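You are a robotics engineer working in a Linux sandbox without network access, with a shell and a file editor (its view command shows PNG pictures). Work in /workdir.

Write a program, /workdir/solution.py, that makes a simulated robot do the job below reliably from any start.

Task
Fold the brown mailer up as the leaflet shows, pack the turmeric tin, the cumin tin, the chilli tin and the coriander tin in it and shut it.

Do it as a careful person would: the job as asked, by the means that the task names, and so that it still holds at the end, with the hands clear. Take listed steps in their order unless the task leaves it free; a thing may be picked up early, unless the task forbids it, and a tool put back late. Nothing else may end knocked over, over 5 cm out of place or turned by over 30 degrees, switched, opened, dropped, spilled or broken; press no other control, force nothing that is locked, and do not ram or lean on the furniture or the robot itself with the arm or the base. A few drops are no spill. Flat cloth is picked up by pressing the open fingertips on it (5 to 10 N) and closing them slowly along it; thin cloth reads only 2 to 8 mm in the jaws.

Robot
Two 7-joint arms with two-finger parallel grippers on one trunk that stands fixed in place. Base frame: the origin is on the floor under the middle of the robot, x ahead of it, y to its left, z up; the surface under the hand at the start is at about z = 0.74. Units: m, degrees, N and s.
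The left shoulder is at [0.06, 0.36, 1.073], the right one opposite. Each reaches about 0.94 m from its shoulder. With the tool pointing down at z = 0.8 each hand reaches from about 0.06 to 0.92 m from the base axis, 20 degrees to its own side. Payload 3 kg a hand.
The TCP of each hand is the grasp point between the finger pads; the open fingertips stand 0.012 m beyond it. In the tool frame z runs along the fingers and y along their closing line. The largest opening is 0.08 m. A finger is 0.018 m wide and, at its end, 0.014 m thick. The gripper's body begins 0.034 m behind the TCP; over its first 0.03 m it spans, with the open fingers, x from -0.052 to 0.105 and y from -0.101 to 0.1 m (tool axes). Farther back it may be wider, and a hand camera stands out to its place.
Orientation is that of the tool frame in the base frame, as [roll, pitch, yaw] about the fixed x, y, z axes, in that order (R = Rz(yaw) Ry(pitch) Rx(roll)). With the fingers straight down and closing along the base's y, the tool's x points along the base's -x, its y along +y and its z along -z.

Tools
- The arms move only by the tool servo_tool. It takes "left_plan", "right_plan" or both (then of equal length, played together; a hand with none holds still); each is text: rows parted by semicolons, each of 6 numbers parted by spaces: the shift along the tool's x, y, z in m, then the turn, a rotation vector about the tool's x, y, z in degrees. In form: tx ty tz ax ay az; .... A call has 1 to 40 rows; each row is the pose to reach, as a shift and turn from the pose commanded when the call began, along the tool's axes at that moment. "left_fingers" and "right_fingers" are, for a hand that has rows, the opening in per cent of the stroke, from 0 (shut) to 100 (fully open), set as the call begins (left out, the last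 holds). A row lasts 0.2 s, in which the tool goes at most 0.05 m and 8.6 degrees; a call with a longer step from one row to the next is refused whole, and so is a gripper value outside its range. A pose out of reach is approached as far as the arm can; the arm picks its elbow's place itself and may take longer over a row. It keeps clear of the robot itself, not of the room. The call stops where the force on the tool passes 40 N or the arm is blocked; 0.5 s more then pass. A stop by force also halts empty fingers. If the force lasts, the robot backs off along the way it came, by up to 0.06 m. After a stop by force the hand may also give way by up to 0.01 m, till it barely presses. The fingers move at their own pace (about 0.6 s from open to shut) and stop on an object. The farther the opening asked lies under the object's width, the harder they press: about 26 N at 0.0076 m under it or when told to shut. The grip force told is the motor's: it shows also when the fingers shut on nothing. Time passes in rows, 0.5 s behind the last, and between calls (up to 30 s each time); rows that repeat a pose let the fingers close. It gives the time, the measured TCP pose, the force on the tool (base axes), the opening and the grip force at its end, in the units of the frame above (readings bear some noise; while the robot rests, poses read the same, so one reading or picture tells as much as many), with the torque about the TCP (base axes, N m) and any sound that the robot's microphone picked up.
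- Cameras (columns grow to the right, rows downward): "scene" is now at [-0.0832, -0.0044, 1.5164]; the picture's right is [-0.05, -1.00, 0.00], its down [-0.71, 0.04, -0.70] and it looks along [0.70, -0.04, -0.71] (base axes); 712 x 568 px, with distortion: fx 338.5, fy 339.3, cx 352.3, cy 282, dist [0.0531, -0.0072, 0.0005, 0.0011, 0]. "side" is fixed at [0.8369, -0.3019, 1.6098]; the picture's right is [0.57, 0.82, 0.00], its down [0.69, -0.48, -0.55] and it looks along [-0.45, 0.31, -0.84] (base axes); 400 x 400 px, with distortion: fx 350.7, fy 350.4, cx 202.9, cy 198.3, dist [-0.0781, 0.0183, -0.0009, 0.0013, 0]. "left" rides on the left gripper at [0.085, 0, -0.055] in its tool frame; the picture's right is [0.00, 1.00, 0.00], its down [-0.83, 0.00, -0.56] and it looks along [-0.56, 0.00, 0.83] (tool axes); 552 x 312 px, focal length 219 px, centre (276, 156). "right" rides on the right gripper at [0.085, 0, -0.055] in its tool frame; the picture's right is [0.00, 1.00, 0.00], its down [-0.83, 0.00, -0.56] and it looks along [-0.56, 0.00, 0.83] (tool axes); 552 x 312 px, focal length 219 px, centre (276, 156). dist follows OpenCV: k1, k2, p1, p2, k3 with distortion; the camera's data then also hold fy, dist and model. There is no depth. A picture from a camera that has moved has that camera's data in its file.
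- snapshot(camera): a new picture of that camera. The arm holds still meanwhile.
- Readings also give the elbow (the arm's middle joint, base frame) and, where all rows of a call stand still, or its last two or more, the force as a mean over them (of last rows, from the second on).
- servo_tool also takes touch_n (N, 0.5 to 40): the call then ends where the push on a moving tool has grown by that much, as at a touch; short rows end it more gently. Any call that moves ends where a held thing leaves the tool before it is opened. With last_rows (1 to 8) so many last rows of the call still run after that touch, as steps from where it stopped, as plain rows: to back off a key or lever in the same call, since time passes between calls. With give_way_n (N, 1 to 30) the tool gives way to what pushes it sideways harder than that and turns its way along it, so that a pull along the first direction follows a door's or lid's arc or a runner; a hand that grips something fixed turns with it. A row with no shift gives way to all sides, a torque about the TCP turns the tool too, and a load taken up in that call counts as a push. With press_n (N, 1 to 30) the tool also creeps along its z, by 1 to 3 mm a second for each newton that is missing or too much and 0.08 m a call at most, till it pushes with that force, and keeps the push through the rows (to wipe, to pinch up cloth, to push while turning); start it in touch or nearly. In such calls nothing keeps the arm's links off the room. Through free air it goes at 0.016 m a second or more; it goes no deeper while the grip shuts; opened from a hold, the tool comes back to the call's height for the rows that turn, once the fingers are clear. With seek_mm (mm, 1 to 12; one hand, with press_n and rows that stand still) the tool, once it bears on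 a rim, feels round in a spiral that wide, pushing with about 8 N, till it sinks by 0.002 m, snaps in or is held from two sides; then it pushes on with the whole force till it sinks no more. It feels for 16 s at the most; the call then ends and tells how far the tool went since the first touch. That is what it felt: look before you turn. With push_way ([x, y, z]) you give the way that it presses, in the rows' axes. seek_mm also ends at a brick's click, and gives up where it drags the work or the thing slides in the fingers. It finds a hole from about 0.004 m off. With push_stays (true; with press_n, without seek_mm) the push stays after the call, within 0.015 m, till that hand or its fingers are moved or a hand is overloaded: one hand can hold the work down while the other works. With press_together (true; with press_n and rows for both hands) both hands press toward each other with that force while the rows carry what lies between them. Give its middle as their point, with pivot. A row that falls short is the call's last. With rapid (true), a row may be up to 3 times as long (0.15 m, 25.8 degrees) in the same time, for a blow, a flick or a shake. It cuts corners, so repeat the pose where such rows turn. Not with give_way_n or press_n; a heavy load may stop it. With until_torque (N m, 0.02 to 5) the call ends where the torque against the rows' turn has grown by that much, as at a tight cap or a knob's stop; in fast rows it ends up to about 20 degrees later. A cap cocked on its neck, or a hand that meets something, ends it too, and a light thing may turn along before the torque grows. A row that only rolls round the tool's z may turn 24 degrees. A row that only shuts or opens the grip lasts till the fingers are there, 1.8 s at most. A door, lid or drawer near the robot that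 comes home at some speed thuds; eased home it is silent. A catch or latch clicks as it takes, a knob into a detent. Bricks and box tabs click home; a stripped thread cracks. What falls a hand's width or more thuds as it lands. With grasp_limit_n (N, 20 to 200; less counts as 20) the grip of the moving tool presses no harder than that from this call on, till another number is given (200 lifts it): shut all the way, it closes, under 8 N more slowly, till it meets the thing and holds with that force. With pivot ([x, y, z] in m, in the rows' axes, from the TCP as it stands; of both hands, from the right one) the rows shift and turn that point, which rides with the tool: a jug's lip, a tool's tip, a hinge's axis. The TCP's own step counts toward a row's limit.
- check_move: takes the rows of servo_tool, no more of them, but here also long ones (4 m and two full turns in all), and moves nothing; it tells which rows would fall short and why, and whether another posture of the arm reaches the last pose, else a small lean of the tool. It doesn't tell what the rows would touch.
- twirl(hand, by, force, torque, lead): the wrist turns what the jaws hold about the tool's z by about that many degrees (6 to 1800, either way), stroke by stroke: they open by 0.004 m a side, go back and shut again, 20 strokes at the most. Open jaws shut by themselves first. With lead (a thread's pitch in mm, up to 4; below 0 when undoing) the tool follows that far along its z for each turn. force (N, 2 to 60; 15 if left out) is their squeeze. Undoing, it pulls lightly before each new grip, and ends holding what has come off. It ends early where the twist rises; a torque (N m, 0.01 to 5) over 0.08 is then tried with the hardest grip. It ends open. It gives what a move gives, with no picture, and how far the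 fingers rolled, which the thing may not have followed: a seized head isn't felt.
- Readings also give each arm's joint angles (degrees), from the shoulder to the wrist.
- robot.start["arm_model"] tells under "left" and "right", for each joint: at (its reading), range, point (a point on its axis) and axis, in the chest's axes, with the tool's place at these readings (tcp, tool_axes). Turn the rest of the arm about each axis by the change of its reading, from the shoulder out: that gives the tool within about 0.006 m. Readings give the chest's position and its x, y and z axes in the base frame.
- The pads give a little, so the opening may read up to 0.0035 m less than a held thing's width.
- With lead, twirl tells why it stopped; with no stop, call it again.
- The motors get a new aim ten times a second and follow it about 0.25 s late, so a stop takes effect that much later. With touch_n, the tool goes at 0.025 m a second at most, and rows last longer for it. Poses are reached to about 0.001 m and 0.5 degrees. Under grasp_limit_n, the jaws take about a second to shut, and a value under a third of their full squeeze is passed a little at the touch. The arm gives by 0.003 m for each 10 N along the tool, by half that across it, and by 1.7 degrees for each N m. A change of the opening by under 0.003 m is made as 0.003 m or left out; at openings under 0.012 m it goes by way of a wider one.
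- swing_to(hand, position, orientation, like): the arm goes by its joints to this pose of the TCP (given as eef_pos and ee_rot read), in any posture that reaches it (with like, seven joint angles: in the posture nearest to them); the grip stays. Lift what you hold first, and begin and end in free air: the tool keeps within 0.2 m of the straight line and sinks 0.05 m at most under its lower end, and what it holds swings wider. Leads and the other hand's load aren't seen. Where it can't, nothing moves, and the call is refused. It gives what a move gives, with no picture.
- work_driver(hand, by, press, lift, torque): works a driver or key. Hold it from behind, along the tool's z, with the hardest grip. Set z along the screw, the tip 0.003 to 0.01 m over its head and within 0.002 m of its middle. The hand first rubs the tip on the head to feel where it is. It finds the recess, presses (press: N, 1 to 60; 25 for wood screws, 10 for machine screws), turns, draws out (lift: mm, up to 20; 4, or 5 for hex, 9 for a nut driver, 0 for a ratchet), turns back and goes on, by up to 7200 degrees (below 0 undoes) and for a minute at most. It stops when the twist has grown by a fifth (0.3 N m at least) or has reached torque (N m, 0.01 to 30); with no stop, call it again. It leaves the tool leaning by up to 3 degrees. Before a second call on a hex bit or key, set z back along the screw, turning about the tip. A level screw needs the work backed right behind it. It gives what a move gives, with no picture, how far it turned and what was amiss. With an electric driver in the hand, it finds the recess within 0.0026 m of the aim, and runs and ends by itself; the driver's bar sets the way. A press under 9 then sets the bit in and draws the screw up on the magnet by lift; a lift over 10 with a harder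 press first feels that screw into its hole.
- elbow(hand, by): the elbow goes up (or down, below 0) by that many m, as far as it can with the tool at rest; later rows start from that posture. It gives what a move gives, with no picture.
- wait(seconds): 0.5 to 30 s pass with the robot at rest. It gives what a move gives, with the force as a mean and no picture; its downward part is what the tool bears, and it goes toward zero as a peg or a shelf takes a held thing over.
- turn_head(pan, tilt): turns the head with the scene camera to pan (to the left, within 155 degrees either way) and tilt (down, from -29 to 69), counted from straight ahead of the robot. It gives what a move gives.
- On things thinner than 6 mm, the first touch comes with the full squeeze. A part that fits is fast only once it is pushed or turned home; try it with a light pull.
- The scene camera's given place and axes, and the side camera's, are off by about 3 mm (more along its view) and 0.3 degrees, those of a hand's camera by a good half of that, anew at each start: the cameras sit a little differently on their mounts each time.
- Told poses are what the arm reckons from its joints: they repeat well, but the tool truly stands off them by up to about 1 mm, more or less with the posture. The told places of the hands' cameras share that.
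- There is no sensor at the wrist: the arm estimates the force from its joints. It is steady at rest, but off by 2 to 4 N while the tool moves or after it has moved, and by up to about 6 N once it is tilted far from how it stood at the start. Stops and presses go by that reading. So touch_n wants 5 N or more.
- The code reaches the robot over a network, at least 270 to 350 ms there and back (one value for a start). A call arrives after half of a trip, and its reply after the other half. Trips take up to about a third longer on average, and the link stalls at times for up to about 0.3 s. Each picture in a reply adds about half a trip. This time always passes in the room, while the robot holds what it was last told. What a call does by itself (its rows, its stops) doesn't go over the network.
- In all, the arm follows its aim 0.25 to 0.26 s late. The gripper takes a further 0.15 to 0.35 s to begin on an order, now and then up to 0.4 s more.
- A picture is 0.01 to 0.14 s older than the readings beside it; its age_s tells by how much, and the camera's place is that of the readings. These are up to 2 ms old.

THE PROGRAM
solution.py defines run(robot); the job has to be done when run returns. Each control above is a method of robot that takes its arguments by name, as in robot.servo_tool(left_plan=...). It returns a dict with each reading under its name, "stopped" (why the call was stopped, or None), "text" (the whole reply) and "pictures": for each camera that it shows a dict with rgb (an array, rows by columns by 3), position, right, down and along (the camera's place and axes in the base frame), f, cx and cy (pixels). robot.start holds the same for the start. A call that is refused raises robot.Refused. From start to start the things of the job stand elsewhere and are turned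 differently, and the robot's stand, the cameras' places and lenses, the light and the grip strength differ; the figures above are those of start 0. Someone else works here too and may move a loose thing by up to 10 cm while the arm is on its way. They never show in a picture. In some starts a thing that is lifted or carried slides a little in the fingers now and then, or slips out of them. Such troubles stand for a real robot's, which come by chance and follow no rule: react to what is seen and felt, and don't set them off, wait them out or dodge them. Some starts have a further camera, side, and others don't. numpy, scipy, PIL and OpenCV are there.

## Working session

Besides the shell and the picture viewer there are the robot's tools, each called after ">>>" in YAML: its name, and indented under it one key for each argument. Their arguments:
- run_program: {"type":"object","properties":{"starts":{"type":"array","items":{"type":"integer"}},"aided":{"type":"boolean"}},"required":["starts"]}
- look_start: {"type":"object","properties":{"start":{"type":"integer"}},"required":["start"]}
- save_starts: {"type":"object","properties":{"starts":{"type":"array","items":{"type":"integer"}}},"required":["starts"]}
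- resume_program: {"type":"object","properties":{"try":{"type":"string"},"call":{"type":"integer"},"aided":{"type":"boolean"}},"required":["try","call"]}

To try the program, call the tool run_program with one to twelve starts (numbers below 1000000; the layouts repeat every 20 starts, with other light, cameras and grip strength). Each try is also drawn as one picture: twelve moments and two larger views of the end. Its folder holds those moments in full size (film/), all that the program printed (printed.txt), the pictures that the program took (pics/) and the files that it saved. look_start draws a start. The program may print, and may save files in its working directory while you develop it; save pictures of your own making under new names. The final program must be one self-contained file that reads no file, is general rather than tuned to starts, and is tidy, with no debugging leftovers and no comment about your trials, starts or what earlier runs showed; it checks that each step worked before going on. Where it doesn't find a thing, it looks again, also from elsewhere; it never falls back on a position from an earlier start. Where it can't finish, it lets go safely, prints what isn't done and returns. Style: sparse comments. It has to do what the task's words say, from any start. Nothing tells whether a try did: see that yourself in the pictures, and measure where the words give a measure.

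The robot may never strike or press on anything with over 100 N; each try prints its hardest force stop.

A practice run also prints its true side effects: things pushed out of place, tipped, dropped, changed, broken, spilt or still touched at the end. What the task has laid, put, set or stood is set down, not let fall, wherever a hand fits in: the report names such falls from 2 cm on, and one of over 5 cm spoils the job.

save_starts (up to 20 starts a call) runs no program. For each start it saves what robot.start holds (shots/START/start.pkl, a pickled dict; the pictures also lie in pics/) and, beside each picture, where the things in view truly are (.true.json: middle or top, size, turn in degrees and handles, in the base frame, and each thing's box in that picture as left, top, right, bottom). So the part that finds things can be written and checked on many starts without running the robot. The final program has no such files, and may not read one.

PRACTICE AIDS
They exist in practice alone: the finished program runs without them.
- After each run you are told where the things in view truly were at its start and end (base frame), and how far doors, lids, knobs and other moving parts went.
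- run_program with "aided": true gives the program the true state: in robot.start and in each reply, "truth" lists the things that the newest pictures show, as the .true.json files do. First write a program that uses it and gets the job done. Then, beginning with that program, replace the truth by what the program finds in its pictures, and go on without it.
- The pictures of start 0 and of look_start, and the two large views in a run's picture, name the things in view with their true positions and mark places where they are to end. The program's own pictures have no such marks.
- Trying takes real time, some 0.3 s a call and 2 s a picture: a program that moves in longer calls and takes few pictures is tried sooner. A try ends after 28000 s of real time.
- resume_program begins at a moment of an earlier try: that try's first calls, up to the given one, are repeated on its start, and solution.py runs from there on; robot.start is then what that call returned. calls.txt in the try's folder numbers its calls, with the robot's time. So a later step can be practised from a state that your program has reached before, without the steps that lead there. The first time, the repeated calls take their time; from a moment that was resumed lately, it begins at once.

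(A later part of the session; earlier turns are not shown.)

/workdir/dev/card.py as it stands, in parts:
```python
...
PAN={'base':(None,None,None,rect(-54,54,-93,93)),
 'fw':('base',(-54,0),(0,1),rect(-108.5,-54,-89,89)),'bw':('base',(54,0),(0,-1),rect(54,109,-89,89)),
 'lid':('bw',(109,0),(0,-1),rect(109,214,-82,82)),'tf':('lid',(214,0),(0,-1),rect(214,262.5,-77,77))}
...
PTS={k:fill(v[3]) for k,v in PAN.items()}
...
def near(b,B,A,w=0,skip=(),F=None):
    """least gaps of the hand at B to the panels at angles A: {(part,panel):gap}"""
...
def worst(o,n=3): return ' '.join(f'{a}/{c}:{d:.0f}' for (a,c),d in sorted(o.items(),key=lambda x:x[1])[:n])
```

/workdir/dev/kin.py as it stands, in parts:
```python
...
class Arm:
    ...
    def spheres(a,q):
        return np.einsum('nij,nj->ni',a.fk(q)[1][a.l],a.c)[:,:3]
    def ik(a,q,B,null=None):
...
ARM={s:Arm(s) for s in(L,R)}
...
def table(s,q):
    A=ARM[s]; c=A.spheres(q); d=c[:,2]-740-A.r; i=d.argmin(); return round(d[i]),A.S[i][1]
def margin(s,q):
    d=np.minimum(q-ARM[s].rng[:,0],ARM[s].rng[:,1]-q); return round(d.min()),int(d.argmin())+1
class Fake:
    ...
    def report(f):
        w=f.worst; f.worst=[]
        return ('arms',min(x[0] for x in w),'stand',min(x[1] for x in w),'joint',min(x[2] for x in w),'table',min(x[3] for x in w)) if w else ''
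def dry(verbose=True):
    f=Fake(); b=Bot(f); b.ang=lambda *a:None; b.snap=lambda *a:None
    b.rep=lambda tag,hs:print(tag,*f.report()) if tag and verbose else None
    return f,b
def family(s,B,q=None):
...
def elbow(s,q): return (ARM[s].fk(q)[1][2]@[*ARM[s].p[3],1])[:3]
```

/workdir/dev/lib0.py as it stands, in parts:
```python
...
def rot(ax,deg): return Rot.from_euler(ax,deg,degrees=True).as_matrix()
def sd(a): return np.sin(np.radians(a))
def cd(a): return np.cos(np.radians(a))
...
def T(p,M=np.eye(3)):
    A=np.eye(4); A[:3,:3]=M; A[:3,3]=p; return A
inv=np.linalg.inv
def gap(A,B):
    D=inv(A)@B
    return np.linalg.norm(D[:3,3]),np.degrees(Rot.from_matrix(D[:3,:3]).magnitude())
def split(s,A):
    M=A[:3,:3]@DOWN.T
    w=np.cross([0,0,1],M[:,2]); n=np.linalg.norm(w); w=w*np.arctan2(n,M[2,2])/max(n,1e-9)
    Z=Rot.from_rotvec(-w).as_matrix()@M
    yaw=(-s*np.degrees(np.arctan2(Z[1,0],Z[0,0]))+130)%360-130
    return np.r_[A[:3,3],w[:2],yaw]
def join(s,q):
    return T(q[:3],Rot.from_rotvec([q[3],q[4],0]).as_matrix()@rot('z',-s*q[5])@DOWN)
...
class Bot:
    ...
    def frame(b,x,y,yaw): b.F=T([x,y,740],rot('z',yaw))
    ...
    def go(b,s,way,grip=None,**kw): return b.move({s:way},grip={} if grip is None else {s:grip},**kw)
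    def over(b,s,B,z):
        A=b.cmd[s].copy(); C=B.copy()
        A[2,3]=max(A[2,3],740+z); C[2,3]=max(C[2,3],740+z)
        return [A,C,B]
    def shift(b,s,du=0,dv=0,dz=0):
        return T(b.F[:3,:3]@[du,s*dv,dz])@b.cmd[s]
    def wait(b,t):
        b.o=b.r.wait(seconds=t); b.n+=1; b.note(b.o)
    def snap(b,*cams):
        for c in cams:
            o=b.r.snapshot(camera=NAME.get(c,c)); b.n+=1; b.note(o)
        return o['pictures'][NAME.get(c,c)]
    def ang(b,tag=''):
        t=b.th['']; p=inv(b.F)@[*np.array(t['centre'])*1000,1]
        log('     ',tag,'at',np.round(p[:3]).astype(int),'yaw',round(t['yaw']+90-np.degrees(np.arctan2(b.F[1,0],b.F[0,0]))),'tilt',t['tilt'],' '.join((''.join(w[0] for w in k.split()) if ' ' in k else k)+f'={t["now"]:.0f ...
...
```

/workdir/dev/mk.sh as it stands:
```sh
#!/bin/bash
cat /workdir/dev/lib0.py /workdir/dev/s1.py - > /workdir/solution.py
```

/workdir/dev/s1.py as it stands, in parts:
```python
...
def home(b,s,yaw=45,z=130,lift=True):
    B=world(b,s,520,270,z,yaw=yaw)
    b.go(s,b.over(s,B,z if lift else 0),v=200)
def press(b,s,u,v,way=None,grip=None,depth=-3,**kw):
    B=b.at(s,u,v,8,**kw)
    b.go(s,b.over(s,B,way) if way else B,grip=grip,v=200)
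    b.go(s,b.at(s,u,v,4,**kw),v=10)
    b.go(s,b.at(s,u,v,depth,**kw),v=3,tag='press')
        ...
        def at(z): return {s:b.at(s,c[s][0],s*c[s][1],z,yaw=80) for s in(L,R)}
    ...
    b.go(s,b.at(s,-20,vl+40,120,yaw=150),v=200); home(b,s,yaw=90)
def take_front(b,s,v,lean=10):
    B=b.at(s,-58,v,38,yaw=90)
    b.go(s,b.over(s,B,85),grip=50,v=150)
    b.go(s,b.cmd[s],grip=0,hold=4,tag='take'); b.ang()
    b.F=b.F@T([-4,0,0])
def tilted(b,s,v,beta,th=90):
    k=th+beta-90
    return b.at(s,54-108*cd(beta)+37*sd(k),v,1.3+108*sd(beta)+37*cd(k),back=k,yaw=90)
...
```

```bash
cd /workdir; cat > dev/d2.py <<'E'
import sys; sys.path.insert(0,'/workdir/dev')
from card import *
import card,itertools
for k in list(PAN):
    if k[0]=='r' or k=='base': PTS[k]=PTS[k][:1]
f,b=dry(False); b.frame(500,0,0)
def ear(b,s,end,e,wall,r,z,w=0,**k):
    W=T([54*end,0,1.3],rot('y',end*(90-wall)))
    d=np.array([-end*sd(e),s*cd(e),0]); n=np.array([end*cd(e),s*sd(e),0])
    M=b.F[:3,:3].T@b.at(s,0,0,0,**k)[:3,:3]; nt=M.T@W[:3,:3]@n
    h=9*abs(nt[0])+14*abs(nt[1])+1.3
    p=(W@[*(np.array([0,s*89,z])+r*d+h*n),1])[:3]
    return b.at(s,p[0],s*p[1],p[2],**k)
if __name__=='__main__':
  for e in (-10,10,30,50,70,90,120,150,162):
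    res=[]
    for out,back,yaw,z in itertools.product((0,15,25,35,45),(0,-15,-30),(0,20,40,60,80,100),(24,32)):
        B=ear(b,L,1,e,79,38,z,out=out,back=back,yaw=yaw)
        o=near(b,B,dict(fw=90,bw=79,lid=4,lbe=max(e,0),lfe=85),skip=('lbe',)); o={k:v for k,v in o.items() if k[1]!='bw' or k[0][0]!='f'}
        res.append((round(min(o.values())),out,back,yaw,z,worst(o,2)))
    res.sort(reverse=True); print(e,[r[:5] for r in res[:7]],res[0][5])
E
time python3 dev/d2.py
```

```text
-10 [(10, 35, 0, 60, 24), (8, 35, -15, 40, 24), (8, 35, -30, 20, 32), (7, 45, 0, 60, 32), (5, 45, -15, 40, 32), (5, 35, 0, 60, 32), (4, 35, -15, 40, 32)] body/llw:10 f/table:12
10 [(11, 35, -30, 20, 32), (10, 45, 0, 60, 32), (9, 35, 0, 40, 24), (9, 35, -15, 40, 24), (9, 25, -30, 0, 32), (9, 25, -30, 0, 24), (8, 35, -15, 40, 32)] cam/liw:11 body/table:12
30 [(18, 25, -30, 0, 32), (16, 35, -15, 100, 32), (15, 35, -15, 20, 32), (14, 35, -15, 100, 24), (14, 35, -30, 20, 32), (11, 25, -30, 0, 24), (10, 45, -15, 40, 32)] box/llw:18 body/table:18
50 [(19, 35, -15, 80, 32), (18, 25, -30, 0, 32), (17, 35, -30, 20, 32), (16, 25, -30, 20, 32), (15, 35, -15, 80, 24), (15, 25, -15, 80, 24), (15, 25, -15, 0, 24)] box/llw:19 cam/table:22
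70 [(23, 25, -30, 0, 32), (21, 15, -30, 0, 32), (19, 35, -30, 20, 32), (19, 25, -30, 20, 32), (17, 35, -15, 80, 24), (16, 45, -15, 40, 32), (16, 35, 0, 80, 24)] box/llw:23 body/table:23
90 [(16, 25, -30, 0, 32), (15, 15, -30, 0, 32), (14, 25, -15, 60, 32), (14, 0, -30, 0, 32), (13, 35, -15, 60, 32), (13, 25, -15, 40, 32), (13, 15, -15, 40, 32)] f-/lfe:16 f+/lfe:19
120 [(14, 35, -15, 40, 32), (14, 25, -15, 40, 32), (13, 15, -15, 0, 32), (13, 15, -30, 20, 32), (13, 0, -15, 0, 32), (12, 45, -15, 40, 32), (12, 25, -30, 20, 32)] box/llw:14 f-/lfe:15
150 [(15, 0, -30, 0, 32), (11, 15, -30, 20, 24), (10, 35, -30, 40, 32), (10, 15, -30, 0, 32), (10, 0, -30, 20, 32), (9, 25, -30, 20, 32), (9, 15, -30, 20, 32)] body/lfe:15 cam/fw:16
162 [(9, 0, -30, 0, 24), (8, 35, -30, 40, 32), (8, 0, -30, 0, 32), (7, 15, -30, 0, 32), (7, 15, -30, 0, 24), (6, 25, -30, 0, 32), (5, 25, -30, 40, 32)] cam/fw:9 body/lfe:13
real	0m7.403s
user	0m7.581s
sys	0m0.012s
```

```bash
cd /workdir; python3 - <<'P'
s=open('dev/s1.py').read()
s=s[:s.index('def take_front')]
s+='''def tilted(b,s,v,beta,th=90,out=0,dz=0):
    k=th+beta-90
    W=b.F@T([54-108*cd(beta),0,1.3+108*sd(beta)+dz],rot('y',k))@inv(b.F)
    return W@b.at(s,0,v,36.7,out=out,yaw=90)
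def take_front(b,s,v,out=0):
    B=T(b.F[:3,:3]@[-4,0,0])@tilted(b,s,v,0,out=out)
    b.go(s,b.over(s,B,90),grip=50,v=150)
    b.go(s,b.cmd[s],grip=0,hold=4,tag='take')
    b.F=b.F@T([-4,0,0]); b.hold=(s,v,out)
def held(b,beta=0,th=90,dz=0):
    s,v,out=b.hold; return tilted(b,s,v,beta,th,out,dz)
def carry(b,x,y,yaw):
    b.frame(x,y,yaw); b.go(b.hold[0],held(b,dz=.5),v=60,w=25,tag='moved'); b.ang()
def let_go(b):
    s=b.hold[0]; b.go(s,held(b,th=82),grip=40,hold=2); b.go(s,b.shift(s,dz=45))
def prebend(b,xe,top=60):
    take_front(b,L,65)
    carry(b,min(500,xe+160),40,0)
    home(b,R,yaw=150,z=90)
    press(b,R,70,62,way=60,grip=0,back=15,out=10,yaw=180,tip=(9,14),depth=-4)
    b.go(L,[held(b,a,max(75,90-a)) for a in range(5,top+1,5)],v=50,tag='bent'); b.ang()
    b.wait(10)
    b.go(L,[held(b,a,78) for a in range(top-5,29,-5)],v=50,tag='back')
    b.go(R,[b.shift(R,dz=40),b.shift(R,du=20,dv=140,dz=100)],v=120)
    b.go(L,[held(b,a,max(78,90-a)) for a in range(25,-1,-5)],v=50,tag='down'); b.ang()
def push_lid(b,s,a,r,v=30,du=0,back=0):
    if a<90:
        return b.at(s,54+208.5*cd(a)+1.3+du,v,208.5*sd(a)-(208.5-r),tip=(9,0),back=back)
    return b.at(s,54+r*cd(a)+1.3*sd(a)+du,v,1.3+r*sd(a)-1.3*cd(a),tip=(9,0),back=back)
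def raise_back(b,top=148):
    press(b,R,0,194,way=70,grip=50,yaw=90,depth=-4)
    let_go(b)
    b.go(L,[b.at(L,100,150,170,yaw=45),b.at(L,255,30,150)],v=200)
    b.go(L,push_lid(b,L,28,188,du=12),grip=0,v=100,tag='behind')
    for lo,hi in((28,92),(100,124),(128,top)):
        b.go(L,[push_lid(b,L,a,188) for a in range(lo,hi+1,4)],v=80,tag=str(hi)); b.snap('side'); b.ang()
    b.wait(30); b.ang()
    b.go(L,[push_lid(b,L,a,188) for a in range(top-8,75,-8)],v=120,tag='off')
    b.go(L,[b.at(L,125,30,190),b.at(L,100,250,230,yaw=45)],v=200); home(b,L,yaw=45,lift=False)
    b.go(R,b.shift(R,dz=90)); b.snap('side'); b.ang()
def ear(b,s,end,e,wall,r,z,**k):
    W=T([54*end,0,1.3],rot('y',end*(90-wall)))
    d=np.array([-end*sd(e),s*cd(e),0]); n=np.array([end*cd(e),s*sd(e),0])
    nt=b.at(s,0,0,0,**k)[:3,:3].T@b.F[:3,:3]@W[:3,:3]@n
    p=(W@[*(np.array([0,s*89,z])+r*d+(9*abs(nt[0])+14*abs(nt[1])+1.3)*n),1])[:3]
    return b.at(s,p[0],s*p[1],p[2],**k)
BE=np.array([(-14,35,0,58,27),(10,35,0,58,28),(40,32,-10,70,30),(70,28,-12,60,31),(95,20,-14,40,31),(120,12,-16,12,31),(150,4,-22,0,31),(180,4,-22,0,31)])
def back_ear(b,s,e):
    out,back,yaw,z=[np.interp(e,BE[:,0],BE[:,i]) for i in(1,2,3,4)]
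    return ear(b,s,1,e,79,38,z,out=out,back=back,yaw=yaw)
def front_ear(b,s,e): return ear(b,s,-1,e,90,32,30,out=12,yaw=-20)
def ramp_side(b,s,a,r,dv=0,dz=0,u=-28,out=25):
    return b.at(s,u,93+r*cd(a)+1.3*sd(a)+dv,1.3+r*sd(a)-1.3*cd(a)+dz,out=out,yaw=90,tip=(-9,0))
def roller(b,s,phi,d=35,w=70,u=-5):
    v=93-6*sd(phi/2)-d*sd(phi)+1.3*cd(phi); z=56.3+6*cd(phi/2)+d*cd(phi)+1.3*sd(phi)
    return b.at(s,u,v+w/2+14,z)
'''
open('dev/s1.py','w').write(s)
P
cat > dev/d1.py <<'E'
import sys; sys.path.insert(0,'/workdir/dev')
from card import *
exec(open('/workdir/dev/s1.py').read())
print(ARM[L].rng)
f,b=dry(False); b.frame(500,0,0)
for e in range(-14,170,14):
    print(e,'B',worst(near(b,back_ear(b,L,e),dict(fw=90,bw=79,lid=4,lbe=max(e,0),lfe=0),skip=('lbe',))),'   F',worst(near(b,front_ear(b,L,e),dict(fw=90,bw=79,lid=4,lfe=max(e,0),lbe=88),skip=('lfe',))))
for y,yaw in((0,0),(-80,0),(-80,-20),(0,-20),(-40,-30),(-80,15)):
    f,b=dry(False); b.frame(500,y,yaw); home(b,L,45); home(b,R,90)
    take_front(b,R,35,out=22); print(y,yaw,'take',*f.report(),f.q[R].round())
    b.go(L,b.shift(L,dz=0)); b.go(L,[T(b.F[:3,:3]@[0,60,40])@back_ear(b,L,-14)]); js=[]
    for e in range(-14,170,14): b.go(L,back_ear(b,L,e)); js.append(f.q[L][4:].round().astype(int))
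    print('   back',*f.report(),*js[::3])
    b.go(L,[front_ear(b,L,e) for e in range(-20,170,10)]); print('   front',*f.report(),f.q[L].round())
    b.go(L,[ramp_side(b,L,a,100) for a in range(5,95,10)]); print('   ramp',*f.report(),f.q[L].round())
    b.go(L,[roller(b,L,a) for a in range(0,135,10)]+[b.at(L,-5,90,25)]); print('   roll',*f.report(),f.q[L].round())
E
python3 dev/d1.py
```

```text
[[-164.  164.]
 [ -99.   99.]
 [-164.  164.]
 [   6.  174.]
 [-164.  164.]
 [ -33.  179.]
 [-209.  119.]]
-14 B body/llw:5 f/table:14 box/llw:18    F f-/fw:18 body/lfe:21 body/fw:27
0 B body/llw:12 box/llw:13 f/table:16    F f-/fw:20 body/lfe:22 f+/low:27
14 B box/llw:2 body/llw:19 f/table:19    F f-/fw:21 body/lfe:23 f+/low:26
28 B box/llw:-5 body/lfe:20 f+/low:23    F f-/fw:20 body/lfe:24 f+/low:25
42 B box/llw:-0 body/lfe:12 body/llw:25    F f-/fw:19 body/lfe:25 f+/low:25
56 B box/llw:7 body/lfe:14 body/llw:24    F f-/fw:20 body/lfe:25 f+/low:25
70 B box/llw:12 body/lfe:18 body/llw:23    F f-/fw:22 body/lfe:25 f+/low:25
84 B box/llw:13 body/fw:22 body/lfe:23    F f-/lbe:21 f-/fw:25 f+/low:25
98 B box/llw:13 box/lid:23 body/fw:27    F f-/lbe:15 f+/lbe:24 f+/low:25
112 B box/llw:13 box/lid:19 cam/lfe:22    F f-/lbe:15 f+/lbe:18 f+/fw:25
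126 B box/llw:14 box/lid:16 cam/lfe:26    F f-/lbe:19 f+/lbe:19 f+/fw:21
140 B box/llw:14 box/lid:14 cam/fw:22    F f+/fw:16 body/fw:19 body/lfe:20
154 B box/lid:10 box/llw:10 cam/fw:15    F f+/fw:8 f-/fw:15 body/fw:16
168 B box/lid:0 cam/fw:6 box/llw:7    F f+/fw:2 f-/fw:9 body/fw:15
0 0 take arms (151, 'bulge', 'bulge') stand 208 joint (28, 4, 'r') table (56, 'cam') [   8.   28.   32.  140.   46.    5. -100.]
   back arms (-25, 'l6', 'bulge') stand 245 joint (7, 6, 'l') table (22, 'cam') [ 55  24 -95] [  68   13 -113] [  89   -3 -127] [ 110  -17 -101] [111 -24 -74]
   front arms (-16, 'l6', 'bulge') stand 193 joint (-2, 6, 'l') table (59, 'body') [ -1.  50.  45. 107. 138. -34. -94.]
   ramp arms (14, 'body', 'box') stand 218 joint (-11, 6, 'l') table (17, 'cam') [ -37.   65.   79.  121.  114.  -44. -195.]
   roll arms (22, 'body', 'box') stand 245 joint (-20, 6, 'l') table (70, 'body') [   1.   58.   47.   98.  126.  -50. -108.]
-80 0 take arms (206, 'bulge', 'bulge') stand 208 joint (25, 4, 'r') table (56, 'cam') [   3.   22.   30.  145.   61.    9. -120.]
   back arms (-37, 'bulge', 'bulge') stand 242 joint (22, 6, 'l') table (22, 'cam') [ 52  18 -86] [  61    5 -101] [  71  -11 -105] [ 64   0 -37] [53  7  7]
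   front arms (-50, 'bulge', 'bulge') stand 193 joint (37, 4, 'l') table (59, 'body') [ 73.  34. -27. 126.  60.  26.  16.]
   ramp arms (-45, 'bulge', 'bulge') stand 218 joint (35, 4, 'l') table (17, 'cam') [  51.   17.  -12.  136.   66.   25. -111.]
   roll arms (-38, 'bulge', 'bulge') stand 245 joint (38, 4, 'l') table (70, 'body') [ 75.  38. -33. 122.  40.  31.  12.]
-80 -20 take arms (173, 'bulge', 'bulge') stand 197 joint (20, 6, 'r') table (56, 'cam') [ -11.   34.   52.  141.   81.  -13. -121.]
   back arms (-58, 'fore2', 'bulge') stand 270 joint (30, 4, 'l') table (22, 'cam') [ 31  37 -82] [ 35  25 -94] [ 41  11 -92] [ 45   6 -45] [ 44   1 -14]
   front arms (-69, 'bulge', 'bulge') stand 232 joint (39, 6, 'l') table (59, 'body') [ 57.  32. -16. 123.  45.  28.   4.]
   ramp arms (-63, 'bulge', 'bulge') stand 253 joint (46, 4, 'l') table (17, 'cam') [  23.   22.    9.  128.   41.   33. -114.]
   roll arms (-58, 'bulge', 'bulge') stand 279 joint (47, 4, 'l') table (70, 'body') [ 55.  36. -17. 118.  20.  29.   3.]
0 -20 take arms (150, 'bulge', 'bulge') stand 197 joint (24, 6, 'r') table (56, 'cam') [ 11.  30.  35. 142.  41.  -9. -72.]
   back arms (-28, 'bulge', 'l7') stand 273 joint (28, 6, 'l') table (22, 'cam') [ 33  39 -90] [  39   28 -103] [  47   15 -104] [ 52   4 -59] [ 54  -5 -33]
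   front arms (-11, 'bulge', 'l7') stand 232 joint (34, 4, 'l') table (59, 'body') [ 50.  27. -15. 131.  46.  26.  -6.]
   ramp arms (14, 'body', 'box') stand 253 joint (40, 4, 'l') table (17, 'cam') [  17.   17.    7.  134.   42.   35. -123.]
   roll arms (10, 'fore2', 'bulge') stand 279 joint (40, 4, 'l') table (70, 'body') [ 47.  30. -14. 128.  18.  24.  -2.]
-40 -30 take arms (168, 'bulge', 'bulge') stand 198 joint (18, 6, 'r') table (56, 'cam') [  7.  30.  38. 145.  42. -15. -65.]
   back arms (-27, 'bulge', 'l7') stand 284 joint (30, 4, 'l') table (22, 'cam') [ 24  47 -87] [ 28  35 -99] [ 34  21 -97] [ 40  10 -55] [ 43  -1 -30]
   front arms (-9, 'bulge', 'l7') stand 257 joint (37, 6, 'l') table (59, 'body') [ 48.  30. -11. 125.  38.  29.  -6.]
   ramp arms (14, 'body', 'box') stand 271 joint (49, 4, 'l') table (17, 'cam') [  12.   23.   14.  125.   32.   39. -120.]
   roll arms (21, 'fore2', 'bulge') stand 300 joint (49, 4, 'l') table (70, 'body') [ 46.  34. -11. 120.  14.  27.  -6.]
-80 15 take arms (212, 'knob', 'bulge') stand 226 joint (28, 4, 'r') table (56, 'cam') [   4.   22.   24.  143.   46.   18. -123.]
   back arms (-33, 'l6', 'bulge') stand 219 joint (-9, 5, 'l') table (22, 'cam') [  81    5 -101] [ 118    2 -140] [ 145    0 -151] [ 167  -17 -129] [ 173  -30 -107]
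   front arms (-26, 'l6', 'bulge') stand 176 joint (-28, 5, 'l') table (59, 'body') [  40.   45.    1.   94.  191.  -31. -113.]
   ramp arms (14, 'body', 'box') stand 167 joint (-25, 5, 'l') table (17, 'cam') [  -6.   36.   52.  118.  144.  -21. -189.]
   roll arms (16, 'l6', 'bulge') stand 227 joint (-14, 6, 'l') table (70, 'body') [  32.   53.   15.   84.  163.  -45. -112.]
```

```bash
cd /workdir; cat >> dev/kin.py <<'E'
def track(s,q,path,step=True):
    Q=[]; A=ARM[s]; P=[path[0]]
    for X,Y in zip(path,path[1:]):
        p,r=split(s,X),split(s,Y); n=max(1,int(max(gap(X,Y)[0]/25,gap(X,Y)[1]/8))); P+=[join(s,p+(r-p)*(i+1)/n) for i in range(n)]
    for B in P: q=A.ik(q,B); Q.append(q)
    return np.array(Q)
def sph(s,Q): return np.array([ARM[s].spheres(q) for q in Q])
def cl2(s,SA,SB):
    A,B=ARM[s],ARM[-s]; d=np.linalg.norm(SA[:,:,None]-SB[:,None],axis=3)-A.r[None,:,None]-B.r[None,None]
    k,i,j=np.unravel_index(d.argmin(),d.shape); return round(d.min()),A.S[i][1],B.S[j][1]
def good(s,Q):
    return min(margin(s,q)[0] for q in Q), min(table(s,q)[0] for q in Q), round(np.abs(np.diff(Q,axis=0)).max()) if len(Q)>1 else 0
E
cat > dev/d1.py <<'E'
import sys; sys.path.insert(0,'/workdir/dev')
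from card import *
exec(open('/workdir/dev/s1.py').read())
f,b=dry(False)
for y,yaw in((0,0),(0,-15)):
  b.frame(500,y,yaw)
  paths=dict(back=[back_ear(b,L,e) for e in range(-14,170,14)],front=[front_ear(b,L,e) for e in range(-20,170,20)],
     ramp=[ramp_side(b,L,a,100) for a in range(5,95,20)],roll=[roller(b,L,a) for a in range(0,135,20)]+[b.at(L,-5,90,25)])
  W={k:[track(L,q,p) for q in family(L,p[0])[::2] if margin(L,q)[0]>5] for k,p in paths.items()}
  W={k:[(Q,sph(L,Q),good(L,Q)) for Q in v] for k,v in W.items()}
  for out in(0,12,22):
    best=[]
    for qh in family(R,tilted(b,R,35,0,out=out))[::2]:
        if margin(R,qh)[0]<8 or table(R,qh)[0]<20: continue
        S=sph(R,[qh]); r={}
        for k,v in W.items():
            r[k]=max([(min(cl2(L,X,S)[0],g[0]*2),cl2(L,X,S),g,Q[0].round().astype(int).tolist()) for Q,X,g in v])
        best.append((min(x[0] for x in r.values()),sum(x[0] for x in r.values()),qh.round().tolist(),r))
    best.sort(key=lambda x:x[:2],reverse=True); print(y,yaw,'out',out,best[0][:3])
    for k,x in best[0][3].items(): print('    ',k,x)
E
time python3 dev/d1.py
```

```text
0 0 out 0 (-27, 34, [-36.0, 74.0, 74.0, 128.0, -87.0, 68.0, -1.0])
     back (-27, (-27, 'bulge', 'l7'), (22, 22, 20), [-28, 48, 45, 126, 13, 14, -66])
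     front (-4, (-4, 'body', 'body'), (28, 59, 2), [-29, 34, 46, 145, -61, 14, 91])
     ramp (60, (83, 'box', 'l7'), (30, 17, 5), [-65, 66, 58, 140, -81, 29, -33])
     roll (5, (5, 'body', 'body'), (39, 70, 4), [-52, 54, 76, 134, -70, 57, 72])
0 0 out 12 (-14, 74, [-45.0, 83.0, 74.0, 132.0, -95.0, 62.0, -3.0])
     back (-14, (-14, 'body', 'body'), (22, 22, 20), [-28, 48, 45, 126, 13, 14, -66])
     front (10, (10, 'body', 'body'), (29, 59, 2), [53, 21, -13, 145, 63, 15, -1])
     ramp (62, (99, 'box', 'box'), (31, 17, 7), [55, 30, -34, 140, 88, 39, -147])
     roll (16, (16, 'body', 'box'), (39, 70, 4), [-52, 54, 76, 134, -70, 57, 72])
0 0 out 22 (-3, 99, [-52.0, 90.0, 72.0, 135.0, -100.0, 56.0, -7.0])
     back (-3, (-3, 'body', 'body'), (29, 22, 32), [8, 35, 12, 120, 64, 29, -99])
     front (18, (18, 'body', 'box'), (31, 59, 2), [112, 59, -70, 143, 97, 59, -10])
     ramp (62, (112, 'box', 'box'), (31, 17, 7), [55, 30, -34, 140, 88, 39, -147])
     roll (22, (22, 'body', 'box'), (39, 70, 4), [-52, 54, 76, 134, -70, 57, 72])
0 -15 out 0 (-27, 50, [-34.0, 74.0, 74.0, 127.0, -86.0, 68.0, 16.0])
     back (-27, (-27, 'body', 'body'), (26, 22, 16), [-38, 68, 57, 111, -34, 34, -44])
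     front (-4, (-4, 'body', 'body'), (35, 59, 2), [-48, 54, 62, 139, -73, 36, 76])
     ramp (76, (83, 'box', 'l7'), (38, 17, 5), [-55, 61, 56, 131, -54, 31, -65])
     roll (5, (5, 'body', 'body'), (45, 70, 4), [-44, 45, 68, 129, -60, 50, 49])
0 -15 out 12 (-14, 96, [-42.0, 79.0, 73.0, 133.0, -97.0, 59.0, 17.0])
     back (-14, (-14, 'body', 'body'), (26, 22, 16), [-38, 68, 57, 111, -34, 34, -44])
     front (10, (10, 'body', 'body'), (35, 59, 2), [-48, 54, 62, 139, -73, 36, 76])
     ramp (84, (99, 'box', 'box'), (42, 17, 5), [74, 56, -61, 128, 91, 70, -152])
     roll (16, (16, 'body', 'box'), (45, 70, 4), [-44, 45, 68, 129, -60, 50, 49])
0 -15 out 22 (-3, 121, [7.0, 30.0, 36.0, 142.0, 32.0, -6.0, -71.0])
     back (-3, (-3, 'body', 'body'), (26, 22, 16), [-38, 68, 57, 111, -34, 34, -44])
     front (18, (18, 'body', 'box'), (35, 59, 2), [72, 28, -39, 139, 67, 31, -20])
     ramp (84, (87, 'fore', 'fore2'), (42, 17, 5), [74, 56, -61, 128, 91, 70, -152])
     roll (22, (22, 'body', 'box'), (45, 70, 4), [-44, 45, 68, 129, -60, 50, 49])
real	0m23.743s
user	0m19.934s
sys	0m1.981s
```

```bash
cd /workdir; cat > dev/d1.py <<'E'
import sys; sys.path.insert(0,'/workdir/dev')
from card import *
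exec(open('/workdir/dev/s1.py').read())
f,b=dry(False)
for y,yaw,hv,out in((0,0,65,0),(0,0,65,12),(0,-15,65,0),(0,-15,65,12),(-40,-25,65,12),(40,-25,65,12)):
    b.frame(500,y,yaw)
    paths=dict(back=[back_ear(b,L,e) for e in range(-14,170,14)],front=[front_ear(b,L,e) for e in range(-20,170,20)],
     ramp=[ramp_side(b,L,a,100) for a in range(5,95,20)],roll=[roller(b,L,a) for a in range(0,135,20)]+[b.at(L,-5,90,25)])
    W={k:[track(L,q,p) for q in family(L,p[0]) if margin(L,q)[0]>5 and elbow(L,q)[2]>1200] for k,p in paths.items()}
    W={k:[(Q,sph(L,Q),good(L,Q)) for Q in v] for k,v in W.items()}
    best=[]
    for qh in family(R,tilted(b,R,hv,0,out=out)):
        if margin(R,qh)[0]<8 or elbow(R,qh)[2]<1200: continue
        S=sph(R,[qh]); r={}
        for k,v in W.items():
            r[k]=max([(min(cl2(L,X,S)[0],g[0]*2,70-2*g[2]),cl2(L,X,S),g,Q[0].round().astype(int).tolist(),elbow(L,Q[0]).round().tolist()) for Q,X,g in v])
        best.append((min(x[0] for x in r.values()),sum(x[0] for x in r.values()),qh.round().tolist(),elbow(R,qh).round(),r))
    best.sort(key=lambda x:x[:2],reverse=True); print(y,yaw,'out',out,best[0][:4])
    for k,x in best[0][4].items(): print('    ',k,*x[1:])
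E
time python3 dev/d1.py
```

```text
0 0 out 0 (2, 102, [-33.0, 54.0, 65.0, 132.0, -74.0, 49.0, -5.0], array([ 331., -450., 1231.]))
     back (2, 'body', 'body') (22, 22, 18) [-35, 53, 49, 126, -8, 13, -50] [330.0, 470.0, 1220.0]
     front (19, 'body', 'box') (28, 59, 2) [-29, 34, 46, 145, -61, 14, 91] [285.0, 417.0, 1303.0]
     ramp (76, 'bulge', 'l6top') (31, 17, 6) [84, 52, -62, 140, 101, 64, -145] [161.0, 96.0, 1237.0]
     roll (23, 'body', 'box') (39, 70, 4) [-49, 46, 73, 135, -63, 50, 69] [278.0, 494.0, 1276.0]
0 0 out 12 (15, 133, [-38.0, 54.0, 62.0, 136.0, -77.0, 34.0, -8.0], array([ 324., -474., 1228.]))
     back (15, 'body', 'body') (22, 22, 19) [-32, 50, 47, 126, 3, 13, -58] [329.0, 454.0, 1232.0]
     front (27, 'body', 'box') (30, 59, 2) [71, 24, -31, 144, 72, 22, -6] [163.0, 193.0, 1334.0]
     ramp (127, 'box', 'box') (31, 17, 6) [84, 52, -62, 140, 101, 64, -145] [161.0, 96.0, 1237.0]
     roll (33, 'body', 'box') (39, 70, 4) [-49, 46, 73, 135, -63, 50, 69] [278.0, 494.0, 1276.0]
0 -15 out 0 (-15, 87, [-35.0, 61.0, 69.0, 132.0, -80.0, 56.0, 14.0], array([ 343., -462., 1201.]))
     back (-15, 'bulge', 'l7') (26, 22, 14) [-27, 55, 46, 112, -4, 29, -64] [347.0, 439.0, 1207.0]
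     front (19, 'body', 'box') (35, 59, 2) [-44, 48, 58, 139, -66, 30, 73] [298.0, 491.0, 1254.0]
     ramp (112, 'box', 'l7') (37, 17, 5) [-51, 55, 53, 132, -45, 26, -71] [292.0, 543.0, 1212.0]
     roll (23, 'body', 'box') (45, 70, 4) [-39, 38, 63, 129, -52, 44, 45] [281.0, 446.0, 1298.0]
0 -15 out 12 (9, 129, [-37.0, 56.0, 63.0, 137.0, -86.0, 37.0, 16.0], array([ 329., -472., 1220.]))
     back (9, 'bulge', 'l7') (26, 22, 14) [-27, 55, 46, 112, -4, 29, -64] [347.0, 439.0, 1207.0]
     front (27, 'body', 'box') (35, 59, 2) [-44, 48, 58, 139, -66, 30, 73] [298.0, 491.0, 1254.0]
     ramp (127, 'box', 'box') (42, 17, 5) [69, 49, -55, 128, 86, 63, -152] [220.0, 132.0, 1243.0]
     roll (33, 'body', 'box') (45, 70, 4) [-39, 38, 63, 129, -52, 44, 45] [281.0, 446.0, 1298.0]
-40 -25 out 12 (-8, 114, [-42.0, 54.0, 64.0, 141.0, -90.0, 37.0, 28.0], array([ 316., -490., 1228.]))
     back (-8, 'bulge', 'l7') (30, 22, 16) [-9, 54, 36, 99, 9, 39, -75] [360.0, 360.0, 1203.0]
     front (27, 'body', 'box') (42, 59, 2) [-37, 51, 58, 132, -60, 34, 61] [320.0, 469.0, 1239.0]
     ramp (127, 'box', 'box') (45, 17, 4) [-24, 44, 38, 124, -3, 27, -104] [324.0, 420.0, 1256.0]
     roll (33, 'body', 'box') (52, 70, 3) [-22, 35, 51, 122, -42, 42, 31] [293.0, 386.0, 1301.0]
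40 -25 out 12 (-12, 110, [-30.0, 60.0, 65.0, 132.0, -89.0, 42.0, 33.0], array([ 350., -439., 1201.]))
     back (-12, 'bulge', 'l6') (47, 22, 17) [42, 49, -31, 100, 68, 66, -111] [301.0, 202.0, 1227.0]
     front (27, 'body', 'box') (37, 59, 2) [-55, 58, 64, 137, -70, 42, 57] [283.0, 553.0, 1212.0]
     ramp (127, 'box', 'box') (41, 17, 4) [-46, 52, 49, 125, -28, 33, -95] [300.0, 519.0, 1227.0]
     roll (33, 'body', 'box') (47, 70, 3) [-47, 46, 67, 127, -60, 50, 35] [286.0, 490.0, 1269.0]
real	1m1.454s
user	0m54.768s
sys	0m4.343s
```

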